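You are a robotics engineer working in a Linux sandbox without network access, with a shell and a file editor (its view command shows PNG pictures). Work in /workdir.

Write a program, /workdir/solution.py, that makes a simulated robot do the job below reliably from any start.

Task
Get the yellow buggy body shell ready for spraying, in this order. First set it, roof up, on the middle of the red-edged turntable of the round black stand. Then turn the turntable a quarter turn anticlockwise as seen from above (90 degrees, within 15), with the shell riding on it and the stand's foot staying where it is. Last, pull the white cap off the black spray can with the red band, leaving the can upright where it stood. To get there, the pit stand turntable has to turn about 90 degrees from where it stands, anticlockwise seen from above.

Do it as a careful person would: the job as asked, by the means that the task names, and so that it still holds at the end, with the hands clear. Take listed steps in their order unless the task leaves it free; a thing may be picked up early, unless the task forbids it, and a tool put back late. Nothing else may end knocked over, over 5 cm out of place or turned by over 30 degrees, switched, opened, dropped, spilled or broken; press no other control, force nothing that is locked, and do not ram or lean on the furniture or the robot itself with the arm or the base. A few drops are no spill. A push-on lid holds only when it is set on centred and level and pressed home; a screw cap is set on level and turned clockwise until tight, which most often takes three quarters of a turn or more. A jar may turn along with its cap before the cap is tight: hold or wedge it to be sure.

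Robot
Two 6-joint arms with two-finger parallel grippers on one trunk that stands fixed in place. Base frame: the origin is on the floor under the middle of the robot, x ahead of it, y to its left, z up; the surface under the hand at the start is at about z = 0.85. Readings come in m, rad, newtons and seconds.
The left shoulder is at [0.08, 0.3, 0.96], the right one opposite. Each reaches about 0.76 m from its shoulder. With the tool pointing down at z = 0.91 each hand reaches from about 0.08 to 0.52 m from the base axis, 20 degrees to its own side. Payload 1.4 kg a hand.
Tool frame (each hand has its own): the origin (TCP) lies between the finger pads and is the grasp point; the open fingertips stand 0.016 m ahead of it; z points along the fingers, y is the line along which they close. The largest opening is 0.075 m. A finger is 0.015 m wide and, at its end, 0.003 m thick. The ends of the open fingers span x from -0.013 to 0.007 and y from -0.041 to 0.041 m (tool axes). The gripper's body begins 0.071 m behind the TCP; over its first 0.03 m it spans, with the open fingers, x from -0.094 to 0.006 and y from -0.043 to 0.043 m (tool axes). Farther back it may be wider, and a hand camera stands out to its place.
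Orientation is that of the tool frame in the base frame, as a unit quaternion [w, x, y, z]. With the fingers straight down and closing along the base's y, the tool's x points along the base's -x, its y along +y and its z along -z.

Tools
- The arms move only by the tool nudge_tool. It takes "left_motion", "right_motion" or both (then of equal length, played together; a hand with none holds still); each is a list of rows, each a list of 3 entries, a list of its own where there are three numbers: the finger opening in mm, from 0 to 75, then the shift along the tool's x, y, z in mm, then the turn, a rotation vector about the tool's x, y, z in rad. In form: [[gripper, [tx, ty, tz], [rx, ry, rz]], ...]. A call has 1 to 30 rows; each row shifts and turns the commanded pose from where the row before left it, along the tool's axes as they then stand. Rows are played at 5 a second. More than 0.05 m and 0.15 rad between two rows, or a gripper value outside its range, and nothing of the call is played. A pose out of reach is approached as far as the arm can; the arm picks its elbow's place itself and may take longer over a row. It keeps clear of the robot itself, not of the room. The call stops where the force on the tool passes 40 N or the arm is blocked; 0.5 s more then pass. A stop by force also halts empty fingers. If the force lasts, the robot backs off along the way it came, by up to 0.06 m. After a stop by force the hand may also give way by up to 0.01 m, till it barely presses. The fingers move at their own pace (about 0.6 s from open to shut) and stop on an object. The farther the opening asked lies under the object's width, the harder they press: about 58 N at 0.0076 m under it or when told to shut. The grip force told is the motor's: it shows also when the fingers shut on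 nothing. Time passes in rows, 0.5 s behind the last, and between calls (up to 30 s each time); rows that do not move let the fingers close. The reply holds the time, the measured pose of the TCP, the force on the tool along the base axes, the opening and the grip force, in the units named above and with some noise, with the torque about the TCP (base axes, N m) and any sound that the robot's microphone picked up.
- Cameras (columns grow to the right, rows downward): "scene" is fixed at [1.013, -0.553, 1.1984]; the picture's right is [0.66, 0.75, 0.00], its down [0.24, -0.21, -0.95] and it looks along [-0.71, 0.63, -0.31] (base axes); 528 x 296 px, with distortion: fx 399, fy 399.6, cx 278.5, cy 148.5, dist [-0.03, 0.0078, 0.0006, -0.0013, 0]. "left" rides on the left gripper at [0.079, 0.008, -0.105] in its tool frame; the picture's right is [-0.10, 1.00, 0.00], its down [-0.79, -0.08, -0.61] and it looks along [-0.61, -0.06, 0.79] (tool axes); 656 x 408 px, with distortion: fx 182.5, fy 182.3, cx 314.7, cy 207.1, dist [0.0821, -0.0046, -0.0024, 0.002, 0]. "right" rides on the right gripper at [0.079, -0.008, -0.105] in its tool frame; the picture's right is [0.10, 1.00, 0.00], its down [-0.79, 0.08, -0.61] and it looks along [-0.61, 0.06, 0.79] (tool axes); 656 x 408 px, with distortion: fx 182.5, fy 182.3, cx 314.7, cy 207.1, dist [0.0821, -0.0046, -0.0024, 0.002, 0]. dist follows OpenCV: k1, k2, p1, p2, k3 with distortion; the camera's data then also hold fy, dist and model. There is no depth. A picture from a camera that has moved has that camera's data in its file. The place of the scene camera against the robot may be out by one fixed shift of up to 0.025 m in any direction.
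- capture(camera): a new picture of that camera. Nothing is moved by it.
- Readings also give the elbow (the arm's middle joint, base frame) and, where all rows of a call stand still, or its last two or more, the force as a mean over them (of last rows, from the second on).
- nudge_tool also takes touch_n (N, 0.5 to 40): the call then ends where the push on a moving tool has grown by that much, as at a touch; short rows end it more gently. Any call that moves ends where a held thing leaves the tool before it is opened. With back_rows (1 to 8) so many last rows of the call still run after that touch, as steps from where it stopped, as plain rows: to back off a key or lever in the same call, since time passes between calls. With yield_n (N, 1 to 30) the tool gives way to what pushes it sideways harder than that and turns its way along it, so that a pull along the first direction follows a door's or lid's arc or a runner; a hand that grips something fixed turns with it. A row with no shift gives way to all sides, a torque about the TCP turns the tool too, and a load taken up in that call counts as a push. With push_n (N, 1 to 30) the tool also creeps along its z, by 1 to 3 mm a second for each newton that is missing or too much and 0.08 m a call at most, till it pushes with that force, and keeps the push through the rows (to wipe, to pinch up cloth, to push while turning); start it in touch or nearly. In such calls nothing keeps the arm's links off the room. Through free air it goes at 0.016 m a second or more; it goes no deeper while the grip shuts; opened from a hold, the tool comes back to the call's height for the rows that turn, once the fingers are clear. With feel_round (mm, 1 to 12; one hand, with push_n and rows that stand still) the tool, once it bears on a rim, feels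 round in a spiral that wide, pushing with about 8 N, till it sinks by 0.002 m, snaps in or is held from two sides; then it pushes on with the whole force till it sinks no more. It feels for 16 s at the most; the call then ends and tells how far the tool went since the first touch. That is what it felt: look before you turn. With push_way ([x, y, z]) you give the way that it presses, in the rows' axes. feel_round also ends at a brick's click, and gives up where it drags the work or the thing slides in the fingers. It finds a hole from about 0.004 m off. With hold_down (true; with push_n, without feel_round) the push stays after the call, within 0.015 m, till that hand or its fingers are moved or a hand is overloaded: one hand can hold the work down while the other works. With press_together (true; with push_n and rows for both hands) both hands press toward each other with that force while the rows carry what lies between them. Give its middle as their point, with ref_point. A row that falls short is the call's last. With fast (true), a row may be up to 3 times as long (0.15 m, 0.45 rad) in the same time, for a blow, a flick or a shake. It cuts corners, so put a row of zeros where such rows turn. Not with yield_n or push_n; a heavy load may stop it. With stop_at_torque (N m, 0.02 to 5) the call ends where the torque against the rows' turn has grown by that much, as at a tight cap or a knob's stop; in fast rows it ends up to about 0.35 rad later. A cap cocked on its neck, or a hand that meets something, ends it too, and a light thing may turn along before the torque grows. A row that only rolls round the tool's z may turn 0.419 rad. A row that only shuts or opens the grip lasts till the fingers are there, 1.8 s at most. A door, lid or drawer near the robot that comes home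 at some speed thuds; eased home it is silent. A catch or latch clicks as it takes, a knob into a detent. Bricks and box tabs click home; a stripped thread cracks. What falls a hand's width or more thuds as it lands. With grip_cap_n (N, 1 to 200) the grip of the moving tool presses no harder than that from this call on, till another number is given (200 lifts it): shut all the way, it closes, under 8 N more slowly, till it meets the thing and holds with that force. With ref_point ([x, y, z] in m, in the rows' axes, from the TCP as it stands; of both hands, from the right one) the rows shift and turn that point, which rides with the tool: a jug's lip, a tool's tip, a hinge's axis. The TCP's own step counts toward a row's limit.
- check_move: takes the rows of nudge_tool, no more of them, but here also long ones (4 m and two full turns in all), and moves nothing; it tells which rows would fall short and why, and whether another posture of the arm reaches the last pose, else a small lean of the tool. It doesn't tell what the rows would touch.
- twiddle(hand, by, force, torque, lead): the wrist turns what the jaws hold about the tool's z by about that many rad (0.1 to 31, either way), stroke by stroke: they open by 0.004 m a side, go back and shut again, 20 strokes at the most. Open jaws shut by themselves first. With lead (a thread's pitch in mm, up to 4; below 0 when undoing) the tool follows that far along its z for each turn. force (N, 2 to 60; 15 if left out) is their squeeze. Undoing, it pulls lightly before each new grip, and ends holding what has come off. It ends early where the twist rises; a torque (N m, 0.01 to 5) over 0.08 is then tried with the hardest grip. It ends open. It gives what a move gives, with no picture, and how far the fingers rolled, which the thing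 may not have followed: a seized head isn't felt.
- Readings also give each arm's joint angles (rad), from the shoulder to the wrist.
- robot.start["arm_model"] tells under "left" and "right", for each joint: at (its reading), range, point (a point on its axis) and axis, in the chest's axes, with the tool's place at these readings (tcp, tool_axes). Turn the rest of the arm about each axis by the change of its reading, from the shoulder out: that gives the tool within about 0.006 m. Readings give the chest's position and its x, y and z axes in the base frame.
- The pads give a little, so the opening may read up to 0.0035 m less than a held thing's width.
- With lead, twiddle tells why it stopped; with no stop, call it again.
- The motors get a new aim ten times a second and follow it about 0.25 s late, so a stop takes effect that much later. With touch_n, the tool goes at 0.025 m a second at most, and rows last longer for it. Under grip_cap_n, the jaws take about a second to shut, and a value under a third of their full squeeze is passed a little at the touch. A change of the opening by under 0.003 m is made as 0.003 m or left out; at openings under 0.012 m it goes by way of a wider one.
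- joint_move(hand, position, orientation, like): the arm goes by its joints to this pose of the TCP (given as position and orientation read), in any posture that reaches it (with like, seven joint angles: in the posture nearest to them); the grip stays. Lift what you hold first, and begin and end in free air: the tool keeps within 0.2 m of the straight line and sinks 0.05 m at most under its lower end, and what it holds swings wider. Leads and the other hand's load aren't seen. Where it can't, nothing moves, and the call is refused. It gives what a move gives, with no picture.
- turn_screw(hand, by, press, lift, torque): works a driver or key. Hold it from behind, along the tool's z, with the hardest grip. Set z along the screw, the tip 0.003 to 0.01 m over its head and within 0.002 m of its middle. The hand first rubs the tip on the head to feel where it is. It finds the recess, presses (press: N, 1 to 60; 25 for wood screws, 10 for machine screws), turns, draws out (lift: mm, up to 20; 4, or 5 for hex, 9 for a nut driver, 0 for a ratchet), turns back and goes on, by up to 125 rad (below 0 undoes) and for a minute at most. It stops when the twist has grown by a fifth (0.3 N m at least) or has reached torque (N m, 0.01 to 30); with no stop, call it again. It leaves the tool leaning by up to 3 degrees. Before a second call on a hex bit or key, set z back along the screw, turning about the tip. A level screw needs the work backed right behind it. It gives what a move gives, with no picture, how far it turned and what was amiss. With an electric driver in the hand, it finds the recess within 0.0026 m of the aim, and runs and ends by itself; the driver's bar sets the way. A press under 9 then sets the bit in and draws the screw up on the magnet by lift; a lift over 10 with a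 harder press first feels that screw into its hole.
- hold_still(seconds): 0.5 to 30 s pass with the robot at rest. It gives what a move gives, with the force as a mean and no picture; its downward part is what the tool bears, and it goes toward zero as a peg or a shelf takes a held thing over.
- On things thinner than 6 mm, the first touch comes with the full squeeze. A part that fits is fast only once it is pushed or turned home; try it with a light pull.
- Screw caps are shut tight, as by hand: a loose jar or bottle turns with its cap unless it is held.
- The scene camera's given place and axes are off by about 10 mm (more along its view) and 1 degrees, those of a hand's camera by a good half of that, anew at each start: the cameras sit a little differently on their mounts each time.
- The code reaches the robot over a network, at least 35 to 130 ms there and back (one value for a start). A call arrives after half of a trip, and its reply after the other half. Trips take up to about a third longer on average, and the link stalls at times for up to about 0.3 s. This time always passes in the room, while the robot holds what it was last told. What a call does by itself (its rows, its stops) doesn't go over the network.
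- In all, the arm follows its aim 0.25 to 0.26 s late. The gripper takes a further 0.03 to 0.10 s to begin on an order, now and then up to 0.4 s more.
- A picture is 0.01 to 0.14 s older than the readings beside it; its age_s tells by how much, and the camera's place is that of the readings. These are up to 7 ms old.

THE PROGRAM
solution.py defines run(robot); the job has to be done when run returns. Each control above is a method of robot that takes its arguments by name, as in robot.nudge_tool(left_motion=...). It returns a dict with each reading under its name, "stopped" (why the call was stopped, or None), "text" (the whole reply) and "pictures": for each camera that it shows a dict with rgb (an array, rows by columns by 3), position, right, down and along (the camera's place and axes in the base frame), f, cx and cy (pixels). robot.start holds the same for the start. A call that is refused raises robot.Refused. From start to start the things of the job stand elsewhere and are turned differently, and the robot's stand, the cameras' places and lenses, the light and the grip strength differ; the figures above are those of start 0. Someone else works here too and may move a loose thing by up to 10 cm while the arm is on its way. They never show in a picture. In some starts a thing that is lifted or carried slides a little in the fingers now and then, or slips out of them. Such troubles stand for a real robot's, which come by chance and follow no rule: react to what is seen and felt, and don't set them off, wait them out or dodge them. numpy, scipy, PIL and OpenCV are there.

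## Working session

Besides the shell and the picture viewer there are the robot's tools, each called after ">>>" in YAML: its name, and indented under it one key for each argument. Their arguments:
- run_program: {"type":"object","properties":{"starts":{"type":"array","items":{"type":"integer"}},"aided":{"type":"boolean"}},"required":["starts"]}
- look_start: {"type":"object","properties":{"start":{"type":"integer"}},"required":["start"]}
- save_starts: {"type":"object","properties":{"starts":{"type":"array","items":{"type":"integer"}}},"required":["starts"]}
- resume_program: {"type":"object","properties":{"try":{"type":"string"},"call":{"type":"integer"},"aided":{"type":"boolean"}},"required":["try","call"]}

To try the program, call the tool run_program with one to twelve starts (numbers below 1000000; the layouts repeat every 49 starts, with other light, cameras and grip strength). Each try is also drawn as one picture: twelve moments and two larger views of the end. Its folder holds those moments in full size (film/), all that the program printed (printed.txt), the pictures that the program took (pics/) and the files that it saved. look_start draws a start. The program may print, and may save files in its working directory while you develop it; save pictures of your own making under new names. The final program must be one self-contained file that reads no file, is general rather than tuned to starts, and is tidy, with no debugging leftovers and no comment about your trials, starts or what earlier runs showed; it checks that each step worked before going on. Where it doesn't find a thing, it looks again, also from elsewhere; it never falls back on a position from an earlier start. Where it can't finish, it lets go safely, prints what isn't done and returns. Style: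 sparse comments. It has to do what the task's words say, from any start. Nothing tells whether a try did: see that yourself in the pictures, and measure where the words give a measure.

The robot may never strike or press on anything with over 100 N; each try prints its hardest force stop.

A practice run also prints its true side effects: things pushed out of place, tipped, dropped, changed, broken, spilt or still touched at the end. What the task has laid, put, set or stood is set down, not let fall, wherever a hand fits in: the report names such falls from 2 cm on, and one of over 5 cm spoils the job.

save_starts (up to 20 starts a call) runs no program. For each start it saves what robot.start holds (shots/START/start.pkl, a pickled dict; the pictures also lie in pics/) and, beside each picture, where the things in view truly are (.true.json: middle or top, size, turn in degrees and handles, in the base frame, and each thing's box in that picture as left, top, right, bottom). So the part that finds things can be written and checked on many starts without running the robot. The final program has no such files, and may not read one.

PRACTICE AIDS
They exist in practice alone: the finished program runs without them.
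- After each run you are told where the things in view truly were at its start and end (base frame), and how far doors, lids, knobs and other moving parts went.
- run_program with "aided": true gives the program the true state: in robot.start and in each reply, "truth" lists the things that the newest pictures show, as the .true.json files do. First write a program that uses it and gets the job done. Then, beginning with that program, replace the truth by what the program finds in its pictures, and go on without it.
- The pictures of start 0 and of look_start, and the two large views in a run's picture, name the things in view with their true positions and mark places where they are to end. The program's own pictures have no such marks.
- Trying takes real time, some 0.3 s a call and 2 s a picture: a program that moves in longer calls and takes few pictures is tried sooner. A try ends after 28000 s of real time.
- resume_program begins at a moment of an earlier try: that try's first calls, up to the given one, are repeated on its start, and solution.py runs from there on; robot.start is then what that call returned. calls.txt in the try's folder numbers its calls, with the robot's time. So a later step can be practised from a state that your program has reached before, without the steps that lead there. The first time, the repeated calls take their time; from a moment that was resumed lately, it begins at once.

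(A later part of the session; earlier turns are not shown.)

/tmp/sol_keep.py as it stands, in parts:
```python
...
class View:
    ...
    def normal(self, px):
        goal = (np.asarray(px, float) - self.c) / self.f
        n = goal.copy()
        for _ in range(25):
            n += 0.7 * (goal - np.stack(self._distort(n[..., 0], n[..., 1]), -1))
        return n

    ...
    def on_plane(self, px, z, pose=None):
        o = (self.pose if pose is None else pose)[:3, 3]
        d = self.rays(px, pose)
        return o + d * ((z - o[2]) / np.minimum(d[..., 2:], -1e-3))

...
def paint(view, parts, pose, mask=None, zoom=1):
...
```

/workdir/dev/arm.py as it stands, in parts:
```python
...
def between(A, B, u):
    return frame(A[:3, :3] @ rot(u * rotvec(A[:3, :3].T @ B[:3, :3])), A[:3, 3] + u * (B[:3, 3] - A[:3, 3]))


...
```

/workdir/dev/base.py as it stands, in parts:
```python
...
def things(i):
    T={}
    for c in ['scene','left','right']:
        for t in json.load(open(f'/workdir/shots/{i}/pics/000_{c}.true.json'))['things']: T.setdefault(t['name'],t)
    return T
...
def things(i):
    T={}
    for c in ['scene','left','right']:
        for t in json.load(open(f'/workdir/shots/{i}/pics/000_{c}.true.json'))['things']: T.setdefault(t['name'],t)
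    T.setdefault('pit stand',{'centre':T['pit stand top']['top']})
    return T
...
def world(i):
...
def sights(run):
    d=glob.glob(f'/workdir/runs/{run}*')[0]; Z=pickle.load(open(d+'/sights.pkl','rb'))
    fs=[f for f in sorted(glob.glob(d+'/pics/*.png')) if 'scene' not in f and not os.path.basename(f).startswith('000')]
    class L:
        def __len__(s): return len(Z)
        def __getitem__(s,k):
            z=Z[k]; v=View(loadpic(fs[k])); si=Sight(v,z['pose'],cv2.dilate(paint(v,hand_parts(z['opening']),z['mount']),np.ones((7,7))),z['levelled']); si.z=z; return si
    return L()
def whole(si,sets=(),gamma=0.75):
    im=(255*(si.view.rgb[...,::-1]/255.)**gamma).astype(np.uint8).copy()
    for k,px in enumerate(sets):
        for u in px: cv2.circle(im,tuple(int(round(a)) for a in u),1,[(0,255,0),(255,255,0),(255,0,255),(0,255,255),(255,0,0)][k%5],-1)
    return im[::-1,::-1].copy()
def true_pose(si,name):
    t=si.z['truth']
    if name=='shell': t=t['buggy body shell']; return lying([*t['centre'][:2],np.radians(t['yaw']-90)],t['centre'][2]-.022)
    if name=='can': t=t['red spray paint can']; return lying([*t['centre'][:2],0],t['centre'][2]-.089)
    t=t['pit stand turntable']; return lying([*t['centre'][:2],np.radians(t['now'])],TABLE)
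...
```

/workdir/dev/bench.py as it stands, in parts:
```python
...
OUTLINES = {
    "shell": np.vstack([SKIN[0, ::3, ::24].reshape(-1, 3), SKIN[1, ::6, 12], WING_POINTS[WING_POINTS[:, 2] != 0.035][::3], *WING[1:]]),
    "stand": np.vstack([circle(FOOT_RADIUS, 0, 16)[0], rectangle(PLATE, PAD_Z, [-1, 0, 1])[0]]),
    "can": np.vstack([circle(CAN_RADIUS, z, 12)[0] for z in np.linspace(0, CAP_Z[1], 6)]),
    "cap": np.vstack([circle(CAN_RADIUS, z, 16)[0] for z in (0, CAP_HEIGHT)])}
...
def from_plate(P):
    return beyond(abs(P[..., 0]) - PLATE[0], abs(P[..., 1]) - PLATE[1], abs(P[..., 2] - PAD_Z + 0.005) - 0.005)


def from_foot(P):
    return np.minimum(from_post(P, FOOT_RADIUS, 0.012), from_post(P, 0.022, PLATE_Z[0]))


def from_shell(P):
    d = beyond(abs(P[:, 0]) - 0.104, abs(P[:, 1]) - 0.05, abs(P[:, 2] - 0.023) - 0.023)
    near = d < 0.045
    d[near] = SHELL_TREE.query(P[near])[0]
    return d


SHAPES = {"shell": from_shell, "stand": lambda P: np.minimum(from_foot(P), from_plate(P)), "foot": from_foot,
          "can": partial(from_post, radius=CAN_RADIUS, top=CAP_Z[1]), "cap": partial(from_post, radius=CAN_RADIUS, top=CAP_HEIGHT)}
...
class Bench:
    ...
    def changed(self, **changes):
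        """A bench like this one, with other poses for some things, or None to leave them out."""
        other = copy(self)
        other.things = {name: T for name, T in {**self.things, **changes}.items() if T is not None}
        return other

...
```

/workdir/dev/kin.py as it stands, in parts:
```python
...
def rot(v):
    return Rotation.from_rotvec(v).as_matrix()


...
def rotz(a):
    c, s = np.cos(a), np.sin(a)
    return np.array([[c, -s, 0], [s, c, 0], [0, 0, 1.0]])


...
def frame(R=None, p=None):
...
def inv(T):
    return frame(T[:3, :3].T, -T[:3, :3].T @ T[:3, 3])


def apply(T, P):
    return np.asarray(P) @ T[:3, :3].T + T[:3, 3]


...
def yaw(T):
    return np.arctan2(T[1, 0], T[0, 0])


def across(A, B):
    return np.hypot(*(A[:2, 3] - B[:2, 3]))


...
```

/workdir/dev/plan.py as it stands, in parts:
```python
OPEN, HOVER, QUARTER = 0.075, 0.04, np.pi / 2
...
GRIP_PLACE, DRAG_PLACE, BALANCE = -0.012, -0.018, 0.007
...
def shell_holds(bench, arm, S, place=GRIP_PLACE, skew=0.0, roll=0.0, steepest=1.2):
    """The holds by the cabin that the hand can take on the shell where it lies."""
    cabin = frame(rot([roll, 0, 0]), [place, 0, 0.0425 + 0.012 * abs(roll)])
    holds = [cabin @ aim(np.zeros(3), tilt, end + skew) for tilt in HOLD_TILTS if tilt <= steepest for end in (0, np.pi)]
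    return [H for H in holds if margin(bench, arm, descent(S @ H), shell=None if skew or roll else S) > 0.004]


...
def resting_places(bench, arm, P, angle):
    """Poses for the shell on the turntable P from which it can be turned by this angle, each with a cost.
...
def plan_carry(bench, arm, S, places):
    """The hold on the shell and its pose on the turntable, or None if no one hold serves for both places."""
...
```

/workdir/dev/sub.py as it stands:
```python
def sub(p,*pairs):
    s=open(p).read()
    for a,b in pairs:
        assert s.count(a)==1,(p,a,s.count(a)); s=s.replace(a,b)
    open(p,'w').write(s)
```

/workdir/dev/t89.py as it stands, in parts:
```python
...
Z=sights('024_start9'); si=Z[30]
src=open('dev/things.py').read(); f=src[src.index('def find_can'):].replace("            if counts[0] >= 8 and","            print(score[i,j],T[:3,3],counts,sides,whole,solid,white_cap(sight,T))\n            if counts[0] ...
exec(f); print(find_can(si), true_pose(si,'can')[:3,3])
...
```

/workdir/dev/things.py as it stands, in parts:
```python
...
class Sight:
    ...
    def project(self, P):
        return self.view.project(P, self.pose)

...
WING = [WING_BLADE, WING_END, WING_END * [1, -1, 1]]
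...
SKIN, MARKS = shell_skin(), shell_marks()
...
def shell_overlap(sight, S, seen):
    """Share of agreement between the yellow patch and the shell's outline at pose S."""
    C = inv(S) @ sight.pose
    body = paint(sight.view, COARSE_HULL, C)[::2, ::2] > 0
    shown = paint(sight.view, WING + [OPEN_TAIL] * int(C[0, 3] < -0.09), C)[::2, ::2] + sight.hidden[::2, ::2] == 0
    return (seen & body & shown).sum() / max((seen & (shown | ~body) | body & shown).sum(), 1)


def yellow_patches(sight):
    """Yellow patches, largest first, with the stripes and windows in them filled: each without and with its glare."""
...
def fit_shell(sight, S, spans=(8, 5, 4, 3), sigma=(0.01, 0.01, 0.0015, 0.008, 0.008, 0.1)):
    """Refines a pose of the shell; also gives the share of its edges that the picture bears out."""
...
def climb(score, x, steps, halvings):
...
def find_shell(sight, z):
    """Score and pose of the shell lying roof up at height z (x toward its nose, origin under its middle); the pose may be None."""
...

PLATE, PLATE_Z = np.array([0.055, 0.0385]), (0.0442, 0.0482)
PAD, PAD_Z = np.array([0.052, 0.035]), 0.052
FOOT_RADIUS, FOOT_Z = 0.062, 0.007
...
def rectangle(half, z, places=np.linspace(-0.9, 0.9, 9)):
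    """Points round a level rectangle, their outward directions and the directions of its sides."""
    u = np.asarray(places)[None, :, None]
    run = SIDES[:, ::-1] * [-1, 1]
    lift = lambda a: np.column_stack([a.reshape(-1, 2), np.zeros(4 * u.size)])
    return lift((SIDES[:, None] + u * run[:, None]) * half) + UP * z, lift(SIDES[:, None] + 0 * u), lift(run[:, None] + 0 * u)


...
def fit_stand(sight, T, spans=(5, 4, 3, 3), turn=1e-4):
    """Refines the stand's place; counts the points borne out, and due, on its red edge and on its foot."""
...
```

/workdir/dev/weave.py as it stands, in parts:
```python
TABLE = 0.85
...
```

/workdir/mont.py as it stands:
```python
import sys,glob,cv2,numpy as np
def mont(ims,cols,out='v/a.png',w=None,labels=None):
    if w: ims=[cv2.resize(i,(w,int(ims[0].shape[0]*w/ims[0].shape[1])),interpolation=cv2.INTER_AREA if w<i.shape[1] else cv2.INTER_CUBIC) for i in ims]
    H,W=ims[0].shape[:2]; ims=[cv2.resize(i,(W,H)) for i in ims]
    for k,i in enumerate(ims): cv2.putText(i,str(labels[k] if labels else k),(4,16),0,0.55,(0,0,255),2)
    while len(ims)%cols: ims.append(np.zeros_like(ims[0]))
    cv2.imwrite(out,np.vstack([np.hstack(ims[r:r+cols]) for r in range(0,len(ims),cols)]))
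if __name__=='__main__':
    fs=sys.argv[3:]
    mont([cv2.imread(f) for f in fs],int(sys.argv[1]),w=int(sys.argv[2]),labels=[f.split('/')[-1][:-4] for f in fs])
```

```bash
cd /workdir; export OMP_NUM_THREADS=1; for f in job arm plan things bench; do cp dev/$f.py dev/${f}_c10.py; done; ls runs | grep -E "^01[5-7]"; cat > dev/t111.py <<'E'
exec(open('dev/base.py').read())
LOW = np.vstack([SKIN[0, ::3, ::24].reshape(-1, 3), *WING[1:]])
def leaning(x):
    R = rotz(x[2]) @ rot([0, x[3], 0]) @ rot([x[4], 0, 0])
    return frame(R, [x[0], x[1], TABLE - (LOW @ R[2]).min()])
def find_leaning(sight, P):
    best = (0, None, 0, 0)
    sight = copy(sight)
    plate = paint(sight.view, [np.vstack([rectangle(PLATE, z, [1])[0] for z in (PLATE_Z[0], PAD_Z)])], inv(P) @ sight.pose)
    sight.hidden = sight.hidden | plate & (sight.yellow < 0.4)
    for patch in list(yellow_patches(sight))[:1]:
        c = np.median(sight.view.on_plane(np.argwhere(patch)[::5, ::-1], TABLE + 0.05, sight.pose), axis=0)
        def score(x):
            S = leaning(x)
            gap = from_plate(apply(inv(P) @ S, SKIN[0, :, ::24].reshape(-1, 3))).min()
            return shell_overlap(sight, S, patch[::2, ::2]) - 6 * max(gap - 0.002, 0)
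        starts = [[c[0], c[1], a, *tilt] for a in np.arange(8) * np.pi / 4 for tilt in ((0.4, 0), (-0.4, 0), (0, 0.55), (0, -0.55))]
        for _, x in sorted((climb(score, x, [0.014, 0.014, 0.3, 0.15, 0.2], 1) for x in starts), key=lambda t: -t[0])[:6]:
            overlap, x = climb(score, x, [0.007, 0.007, 0.15, 0.08, 0.12], 3)
            if overlap > 0.5:
                S, share = fit_shell(sight, leaning(x), sigma=(0.01, 0.01, 0.003, 0.1, 0.1, 0.1))
                best = max(best, (overlap + share, S, overlap, share), key=lambda t: t[0])
    return best
if __name__ == '__main__':
    run = sys.argv[1]; Z = sights(run); ims = []; ks = [int(a) for a in sys.argv[2:]]
    for k in ks:
        si = Z[k]; P = true_pose(si, 'stand'); t = si.z['truth']['buggy body shell']; t0 = time.time()
        sc, S, ov, sh = find_leaning(si, P); dt = time.time() - t0
        flat = [round(find_shell(si, z)[0], 2) for z in (TABLE, TABLE + PAD_Z)]
        F, counts = fit_stand(si, P, (8, 6, 4, 3))
        if S is None: print(k, 'none', flat); ims.append(whole(si)); continue
        e = Rotation.from_matrix(S[:3, :3]).as_euler('ZYX', degrees=True)
        print(k, si.z['side'], f'score {sc:.2f} = {ov:.2f}+{sh:.2f} flat {flat} err', (1000 * (apply(S, [0, 0, 0.022]) - t['centre'])).round(1), 'ypr', e.round(), 'true', t['yaw'] - 90, t['tilt'], f'{dt:.1f}s', counts.tolist(), (1000*(F-P)[:2,3]).round(1))
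        ims.append(whole(si, [si.project(apply(S, OUTLINES['shell']))]))
    mont(ims, 3, labels=ks, w=560)
E
python3 dev/t111.py 038_start146 9 10 11 12 13 14 15 16 22 23 24 25
```

```text
015_start4
016_start4
017_start4
9 right score 1.70 = 0.90+0.80 flat [1.2, 1.2] err [ 3.2  2.1 -2. ] ypr [-1.  7. 36.] true -6.0 36 1.9s [[10, 32], [8, 16]] [1.8 1.8]
10 right score 1.28 = 0.77+0.51 flat [1.2, 1.2] err [15.1 10.6 -7.4] ypr [-1.  4. 25.] true -6.0 36 2.0s [[12, 36], [12, 19]] [ 2.6 -2. ]
11 none [1.2, 1.2]
12 none [1.2, 1.2]
13 none [1.2, 1.2]
14 right score 1.76 = 0.94+0.82 flat [1.2, 1.2] err [ 3.2  2.8 -3.2] ypr [-1.  7. 35.] true -6.0 36 1.9s [[9, 36], [5, 17]] [0.9 0.4]
15 right score 1.52 = 0.92+0.59 flat [1.2, 1.2] err [ 8.5  6.3 -6.8] ypr [-0.  6. 28.] true -6.0 36 1.7s [[16, 36], [11, 19]] [ 1.3 -3.2]
16 right score 1.00 = 0.57+0.42 flat [1.2, 1.2] err [-16.    2.    2.4] ypr [-173.  -12.  -35.] true -6.0 36 1.7s [[4, 18], [16, 19]] [-0.1  3.4]
22 right score 1.70 = 0.96+0.74 flat [1.2, 1.2] err [ 1.7  1.5 -1.8] ypr [ 9.  4. 37.] true 7.0 38 1.9s [[0, 36], [4, 18]] [ 0.7 -1.9]
23 none [1.2, 1.2]
24 none [1.2, 1.2]
25 none [1.2, 1.2]
```

View /workdir/v/a.png

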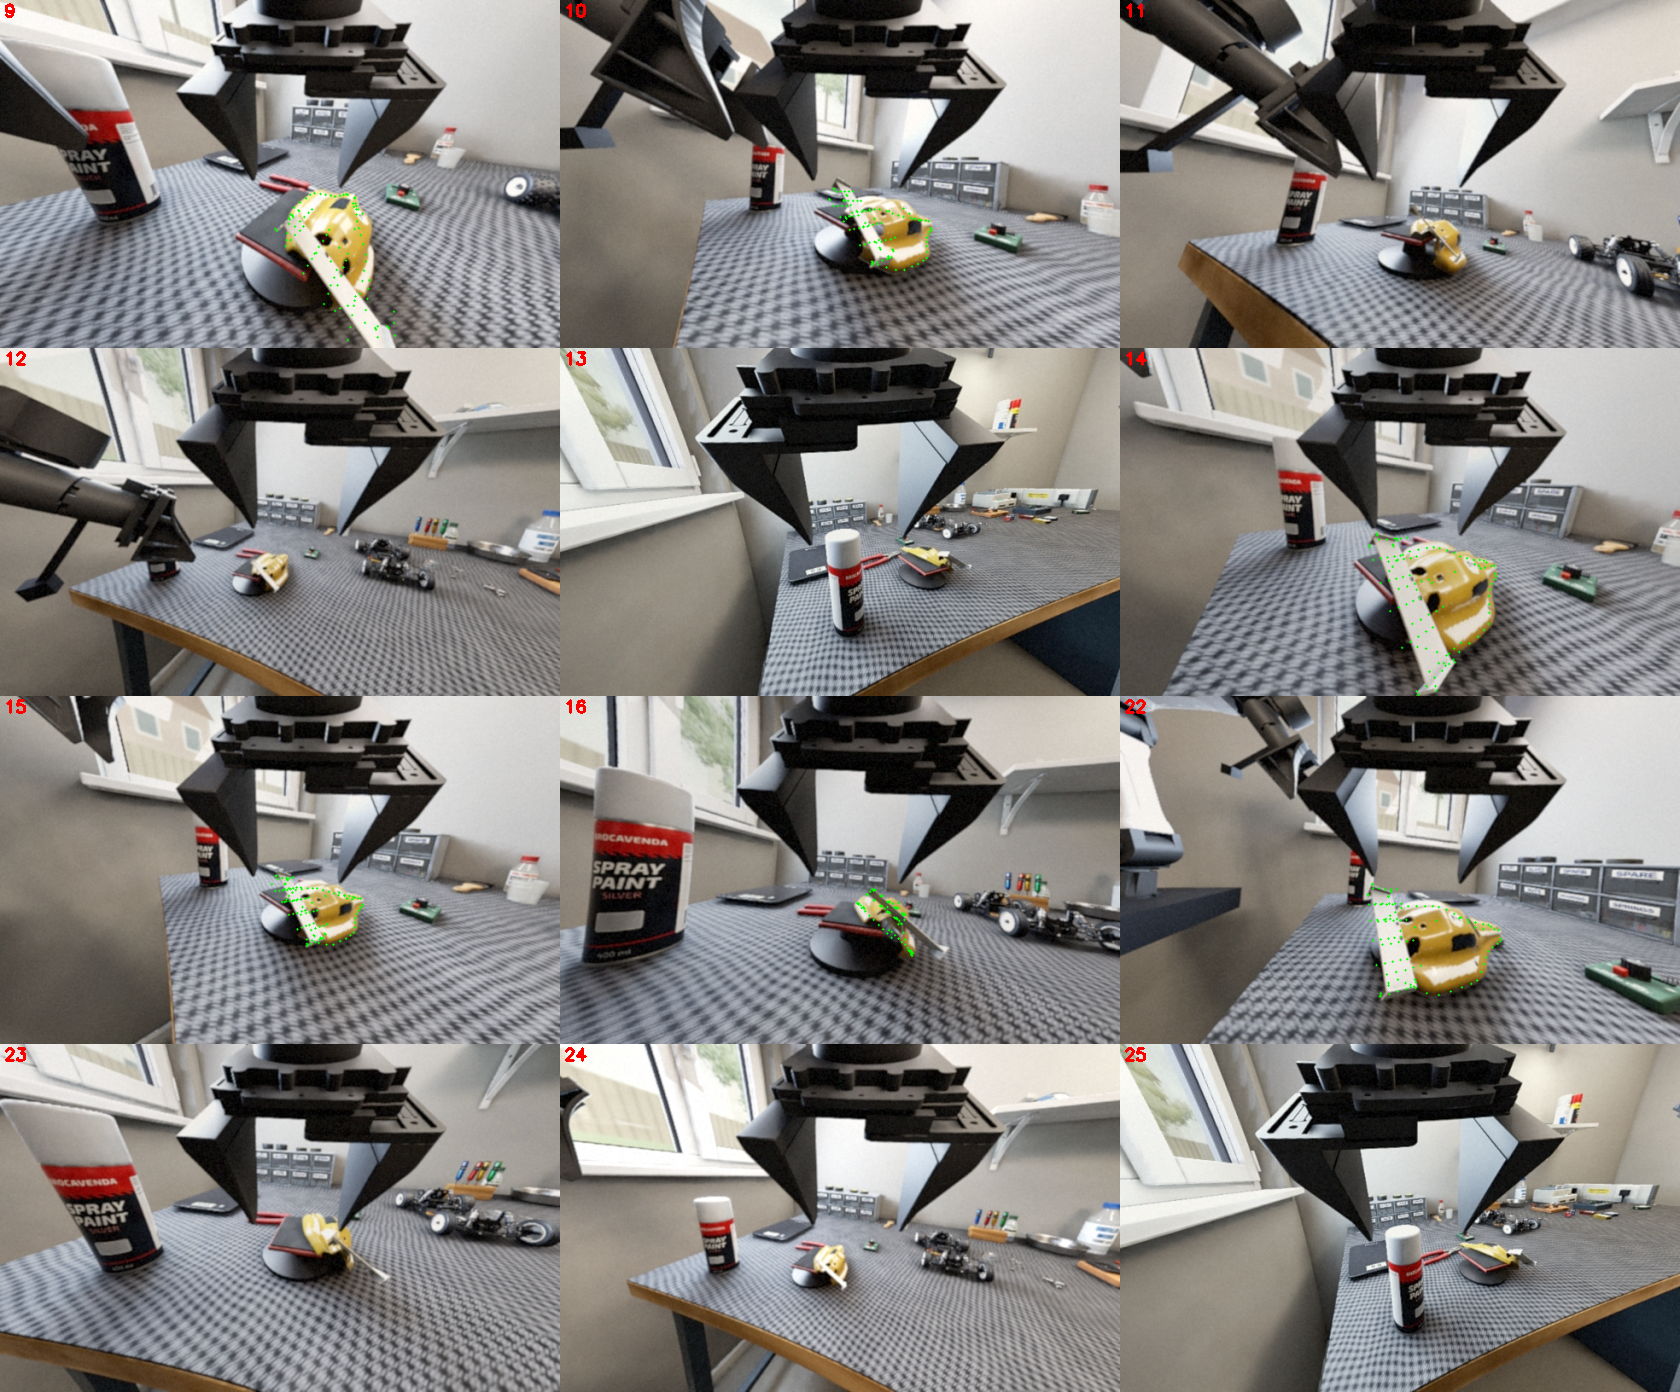

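```bash
cd /workdir; export OMP_NUM_THREADS=1; cat > dev/t112.py <<'E'
exec(open('dev/base.py').read())
LOW = np.vstack([SKIN[0, :, ::24].reshape(-1, 3), *WING[1:]])
def rest(P, x, y, a):
    best = (9, None)
    for p, r in product(np.radians(np.arange(-45, 46, 3)), np.radians(np.arange(-48, 49, 3))):
        R = rotz(a) @ rot([0, p, 0]) @ rot([r, 0, 0]); Q = LOW @ R.T + [x, y, 0]
        q = apply(inv(P), Q); h = np.where((abs(q[:, :2]) < PLATE).all(1), PAD_Z, np.where(np.hypot(q[:, 0], q[:, 1]) < FOOT_RADIUS, 0.008, 0))
        z = (h - Q[:, 2]).max(); c = z + (R @ [-0.014, 0, 0.02])[2]
        if c < best[0]: best = (c, frame(R, [x, y, TABLE + z]), np.degrees([p, r]))
    return best[1:]
rng = np.random.default_rng(0); out = []
for i in range(0, 49, 2):
    B, L, R = world(i); P, S0 = B.things['stand'], B.things['shell']
    places = resting_places(B, R, P, QUARTER); plan = plan_carry(B, R, S0, places) if places else None
    if not plan: continue
    H, D = plan
    for d in (0.045, 0.07, 0.095):
        u = 1 - d / across(S0, D); M = between(S0, D, u)
        S, pr = rest(P, M[0, 3], M[1, 3], yaw(M) + rng.normal(0, 0.25))
        b = B.changed(shell=S)
        n = {(round(sk, 2), ro): len(shell_holds(b, R, S, GRIP_PLACE, sk, ro)) for sk, ro in ((0, 0), (0, 0.2), (0, -0.2))}
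        pc = plan_carry(b, R, S, places)
        print(i, d, pr, list(n.values()), pc is not None, flush=True); out.append((i, S))
pickle.dump(out, open('dev/leans.pkl', 'wb'))
E
time python3 dev/t112.py
```

```text
0 0.045 [  0. -39.] [11, 11, 11] True
0 0.07 [  0. -33.] [13, 13, 14] True
0 0.095 [ 0. -6.] [11, 10, 11] True
2 0.045 [  6. -36.] [10, 10, 10] True
2 0.07 [  3. -33.] [12, 12, 12] True
2 0.095 [ 3. -6.] [9, 10, 10] True
4 0.045 [  6. -33.] [4, 5, 4] True
4 0.07 [  9. -30.] [6, 6, 5] True
4 0.095 [  3. -12.] [8, 8, 8] True
6 0.045 [-24.  27.] [8, 7, 8] True
6 0.07 [-18.  27.] [7, 6, 8] True
6 0.095 [-18.  15.] [8, 6, 9] True
12 0.045 [  3. -39.] [13, 12, 14] True
12 0.07 [  6. -33.] [11, 11, 11] True
12 0.095 [ 0. -6.] [10, 9, 11] True
16 0.045 [  3. -39.] [10, 10, 10] True
16 0.07 [  6. -33.] [10, 10, 11] True
16 0.095 [ 0. -9.] [9, 10, 10] True
18 0.045 [-12.  33.] [4, 5, 4] True
18 0.07 [-12.  27.] [5, 4, 5] True
18 0.095 [0. 6.] [5, 6, 5] True
20 0.045 [-36.  15.] [4, 1, 6] True
20 0.07 [-9. 30.] [8, 7, 9] True
20 0.095 [-15.  21.] [6, 5, 8] True
22 0.045 [-33.  15.] [3, 1, 5] True
22 0.07 [-24.  18.] [4, 3, 6] True
22 0.095 [-21.   6.] [7, 6, 7] True
24 0.045 [  3. -39.] [8, 8, 8] True
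24 0.07 [  6. -33.] [8, 8, 8] True
24 0.095 [  9. -30.] [7, 7, 6] True
26 0.045 [  3. -39.] [10, 10, 10] True
26 0.07 [  6. -36.] [10, 10, 11] True
26 0.095 [ 0. -6.] [9, 8, 9] True
28 0.045 [-27.  21.] [7, 7, 8] True
28 0.07 [-9. 30.] [12, 12, 12] True
28 0.095 [ 0. 21.] [13, 14, 13] True
30 0.045 [  6. -36.] [8, 8, 8] True
30 0.07 [  9. -30.] [7, 7, 6] True
30 0.095 [  9. -30.] [5, 6, 4] True
32 0.045 [-39.   9.] [8, 0, 11] True
32 0.07 [-9. 30.] [10, 9, 11] True
32 0.095 [-24.   0.] [10, 2, 11] True
34 0.045 [ 21. -15.] [7, 9, 7] True
34 0.07 [  6. -33.] [9, 9, 10] True
34 0.095 [ 0. -6.] [9, 8, 9] True
36 0.045 [  6. -33.] [10, 10, 11] True
36 0.07 [  9. -30.] [9, 9, 8] True
36 0.095 [  9. -30.] [10, 10, 9] True
40 0.045 [24. -6.] [3, 7, 1] True
40 0.07 [21. -6.] [4, 8, 1] True
40 0.095 [  9. -30.] [2, 4, 1] True
44 0.045 [-6. 36.] [11, 12, 11] True
44 0.07 [-9. 33.] [10, 10, 10] True
44 0.095 [0. 6.] [10, 9, 10] True
46 0.045 [-9. 33.] [8, 8, 8] True
46 0.07 [-12.  27.] [6, 5, 7] True
46 0.095 [-21.   3.] [7, 7, 8] True
real	1m2.900s
user	1m1.744s
sys	0m1.428s
```

```bash
cd /workdir; export OMP_NUM_THREADS=1; python3 - <<'E'
import sys; sys.path.insert(0,'dev')
from sub import sub
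sub('dev/things.py', ('''PLATE, PLATE_Z = np''', '''SHELL_RIM = SKIN[0, :, ::24].reshape(-1, 3)
LOOSE_FIT = (0.01, 0.01, 0.004, 0.08, 0.08, 0.1)


def leaning(x):
    """Pose of the shell with this place, yaw, pitch and roll, its lowest point on the mat."""
    R = rotz(x[2]) @ rot([0, x[3], 0]) @ rot([x[4], 0, 0])
    return frame(R, [x[0], x[1], TABLE - (np.vstack([SHELL_RIM, *WING]) @ R[2]).min()])


def find_leaning_shell(sight, P):
    """Score and pose of the shell where it leans on the stand P; the pose may be None."""
    best, sight = (1.2, None), copy(sight)
    plate = paint(sight.view, [np.vstack([rectangle(PLATE, z, [1])[0] for z in (PLATE_Z[0], PAD_Z)])], inv(P) @ sight.pose)
    sight.hidden = sight.hidden | plate & (sight.yellow < 0.4)
    middle = lambda patch: np.median(sight.view.on_plane(np.argwhere(patch)[::5, ::-1], TABLE + 0.05, sight.pose), axis=0)
    for patch in [patch for patch in yellow_patches(sight) if across(frame(p=middle(patch)), P) < 0.15][:2]:
        score = lambda x: shell_overlap(sight, leaning(x), patch[::2, ::2])
        starts = [[*middle(patch)[:2], a, *lean] for a in np.arange(8) * np.pi / 4 for lean in ((0.4, 0), (-0.4, 0), (0, 0.55), (0, -0.55))]
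        for _, x in sorted((climb(score, x, [0.014, 0.014, 0.3, 0.15, 0.2], 1) for x in starts), key=lambda t: -t[0])[:6]:
            overlap, x = climb(score, x, [0.007, 0.007, 0.15, 0.08, 0.12], 3)
            S = leaning(x)
            for _ in range(2):
                S, share = fit_shell(sight, S, sigma=LOOSE_FIT)
            propped = from_stand(apply(inv(P) @ S, SHELL_RIM)).min() < 0.012 and abs(apply(S, SHELL_RIM)[:, 2].min() - TABLE) < 0.015
            if propped and 0.6 < S[2, 2] < 0.997:
                best = max(best, (overlap + share, S), key=lambda t: t[0])
    return best


PLATE, PLATE_Z = np'''))
sub('dev/bench.py', ('''def from_shell(P):''','''def from_stand(P):
    return np.minimum(from_foot(P), from_plate(P))


def from_shell(P):'''), ('"stand": lambda P: np.minimum(from_foot(P), from_plate(P)),','"stand": from_stand,'))
E
grep -n "def across\|def yaw\|def paint" -A3 dev/kin.py dev/hand.py dev/cam.py dev/weave.py | head -30
cat > dev/t111.py <<'E'
exec(open('dev/base.py').read())
run = sys.argv[1]; Z = sights(run); ims = []; ks = [int(a) for a in sys.argv[2:]]
for k in ks:
    si = Z[k]; P = true_pose(si, 'stand'); t = si.z['truth']['buggy body shell']; t0 = time.time()
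    sc, S = find_leaning_shell(si, P); dt = time.time() - t0
    flat = [round(find_shell(si, z)[0], 2) for z in (TABLE, TABLE + PAD_Z)]
    if S is None: print(k, si.z['side'], 'none', flat, f'{dt:.1f}s'); ims.append(whole(si)); continue
    e = Rotation.from_matrix(S[:3, :3]).as_euler('ZYX', degrees=True)
    print(k, si.z['side'], f'score {sc:.2f} flat {flat} err', (1000 * (apply(S, [0, 0, 0.022]) - t['centre'])).round(1), 'ypr', e.round(), 'true', t['yaw'] - 90, t['tilt'], f'{dt:.1f}s')
    ims.append(whole(si, [si.project(apply(S, OUTLINES['shell']))]))
mont(ims[:12], 3, labels=ks[:12], w=560)
E
python3 dev/t111.py 038_start146 9 10 11 12 13 14 15 16 22 23 24 25 26 27 28 29 30; python3 dev/t111.py 038_start139 11 12 13 14 15 16 17 18 19 20 21 22
```

```text
dev/kin.py:51:def yaw(T):
dev/kin.py-52-    return np.arctan2(T[1, 0], T[0, 0])
dev/kin.py-53-
dev/kin.py-54-
dev/kin.py:55:def across(A, B):
dev/kin.py-56-    return np.hypot(*(A[:2, 3] - B[:2, 3]))
dev/kin.py-57-
dev/kin.py-58-
--
dev/hand.py:19:def paint(view, parts, pose, mask=None, zoom=1):
dev/hand.py-20-    if mask is None:
dev/hand.py-21-        mask = np.zeros(view.size[::-1] * zoom, np.uint8)
dev/hand.py-22-    for P in parts:
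9 right score 1.70 flat [1.2, 1.2] err [ 2.7  2.2 -1.7] ypr [-1.  8. 36.] true -6.0 36 4.6s
10 right score 1.42 flat [1.2, 1.2] err [ 6.6  4.7 -2.3] ypr [-1.  6. 30.] true -6.0 36 4.8s
11 right none [1.2, 1.2] 4.9s
12 right score 1.73 flat [1.2, 1.2] err [ 2.8  5.3 -6. ] ypr [ 1.  7. 29.] true -6.0 36 4.2s
13 left score 1.32 flat [1.2, 1.2] err [-20.2   5.2   0.2] ypr [153. -20.   1.] true -6.0 36 3.7s
14 right score 1.78 flat [1.2, 1.2] err [ 2.3  2.3 -2.3] ypr [-1.  7. 36.] true -6.0 36 3.3s
15 right score 1.63 flat [1.2, 1.2] err [ 5.9  1.8 -4.1] ypr [-1.  8. 35.] true -6.0 36 5.0s
16 right none [1.2, 1.2] 4.5s
22 right score 1.68 flat [1.2, 1.2] err [ 2.   1.8 -1.9] ypr [ 9.  4. 38.] true 7.0 38 4.5s
23 right none [1.2, 1.2] 4.0s
24 right score 1.24 flat [1.2, 1.2] err [-24.2  -5.4   6.6] ypr [ 5. 16. 32.] true 7.0 38 4.4s
25 left score 1.28 flat [1.2, 1.2] err [-32.    3.2   1.5] ypr [148. -23.   1.] true 7.0 38 4.6s
26 right score 1.24 flat [1.2, 1.2] err [ 7.5  6.8 -3.2] ypr [ 7.  5. 36.] true 7.0 38 5.0s
27 right score 1.68 flat [1.2, 1.2] err [ 2.2  0.5 -2. ] ypr [ 9.  4. 38.] true 7.0 38 4.7s
28 right none [1.2, 1.2] 4.8s
29 right none [1.2, 1.2] 0.1s
30 right none [1.2, 1.2] 4.0s
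11 right none [1.2, 1.2] 4.2s
12 right score 1.23 flat [1.2, 1.2] err [ 40.1  33.  -17.4] ypr [49. 16. -5.] true -129.0 36 4.1s
13 right none [1.2, 1.2] 3.9s
14 right score 1.24 flat [1.2, 1.2] err [ -3.3   5.5 -18. ] ypr [-137.  -27.   -1.] true -129.0 36 4.3s
15 left score 1.38 flat [1.2, 1.2] err [  5.1 -42.8 -16.5] ypr [111.  -4.  42.] true -129.0 36 4.6s
16 right score 1.36 flat [1.2, 1.2] err [ 4.1 -2.  -7. ] ypr [-133.  -34.    0.] true -129.0 36 4.6s
17 left score 1.37 flat [1.2, 1.2] err [ -7.9 -75.1 -11.5] ypr [-87. -12. -45.] true -129.0 36 4.8s
18 right score 1.24 flat [1.2, 1.2] err [  7.8  -5.2 -27.3] ypr [-33.   5. -13.] true -129.0 36 4.8s
19 left score 1.23 flat [1.2, 1.2] err [  1.   -6.  -12.9] ypr [-87. -12. -30.] true -129.0 36 3.8s
20 right none [1.2, 1.2] 4.8s
21 left score 1.24 flat [1.2, 1.2] err [-52.1  -3.1 -10.5] ypr [124. -26.  10.] true -129.0 36 4.0s
22 right score 1.44 flat [1.2, 1.2] err [  0.7 -20.7 -12.7] ypr [-89. -13. -33.] true -129.0 36 3.9s
```

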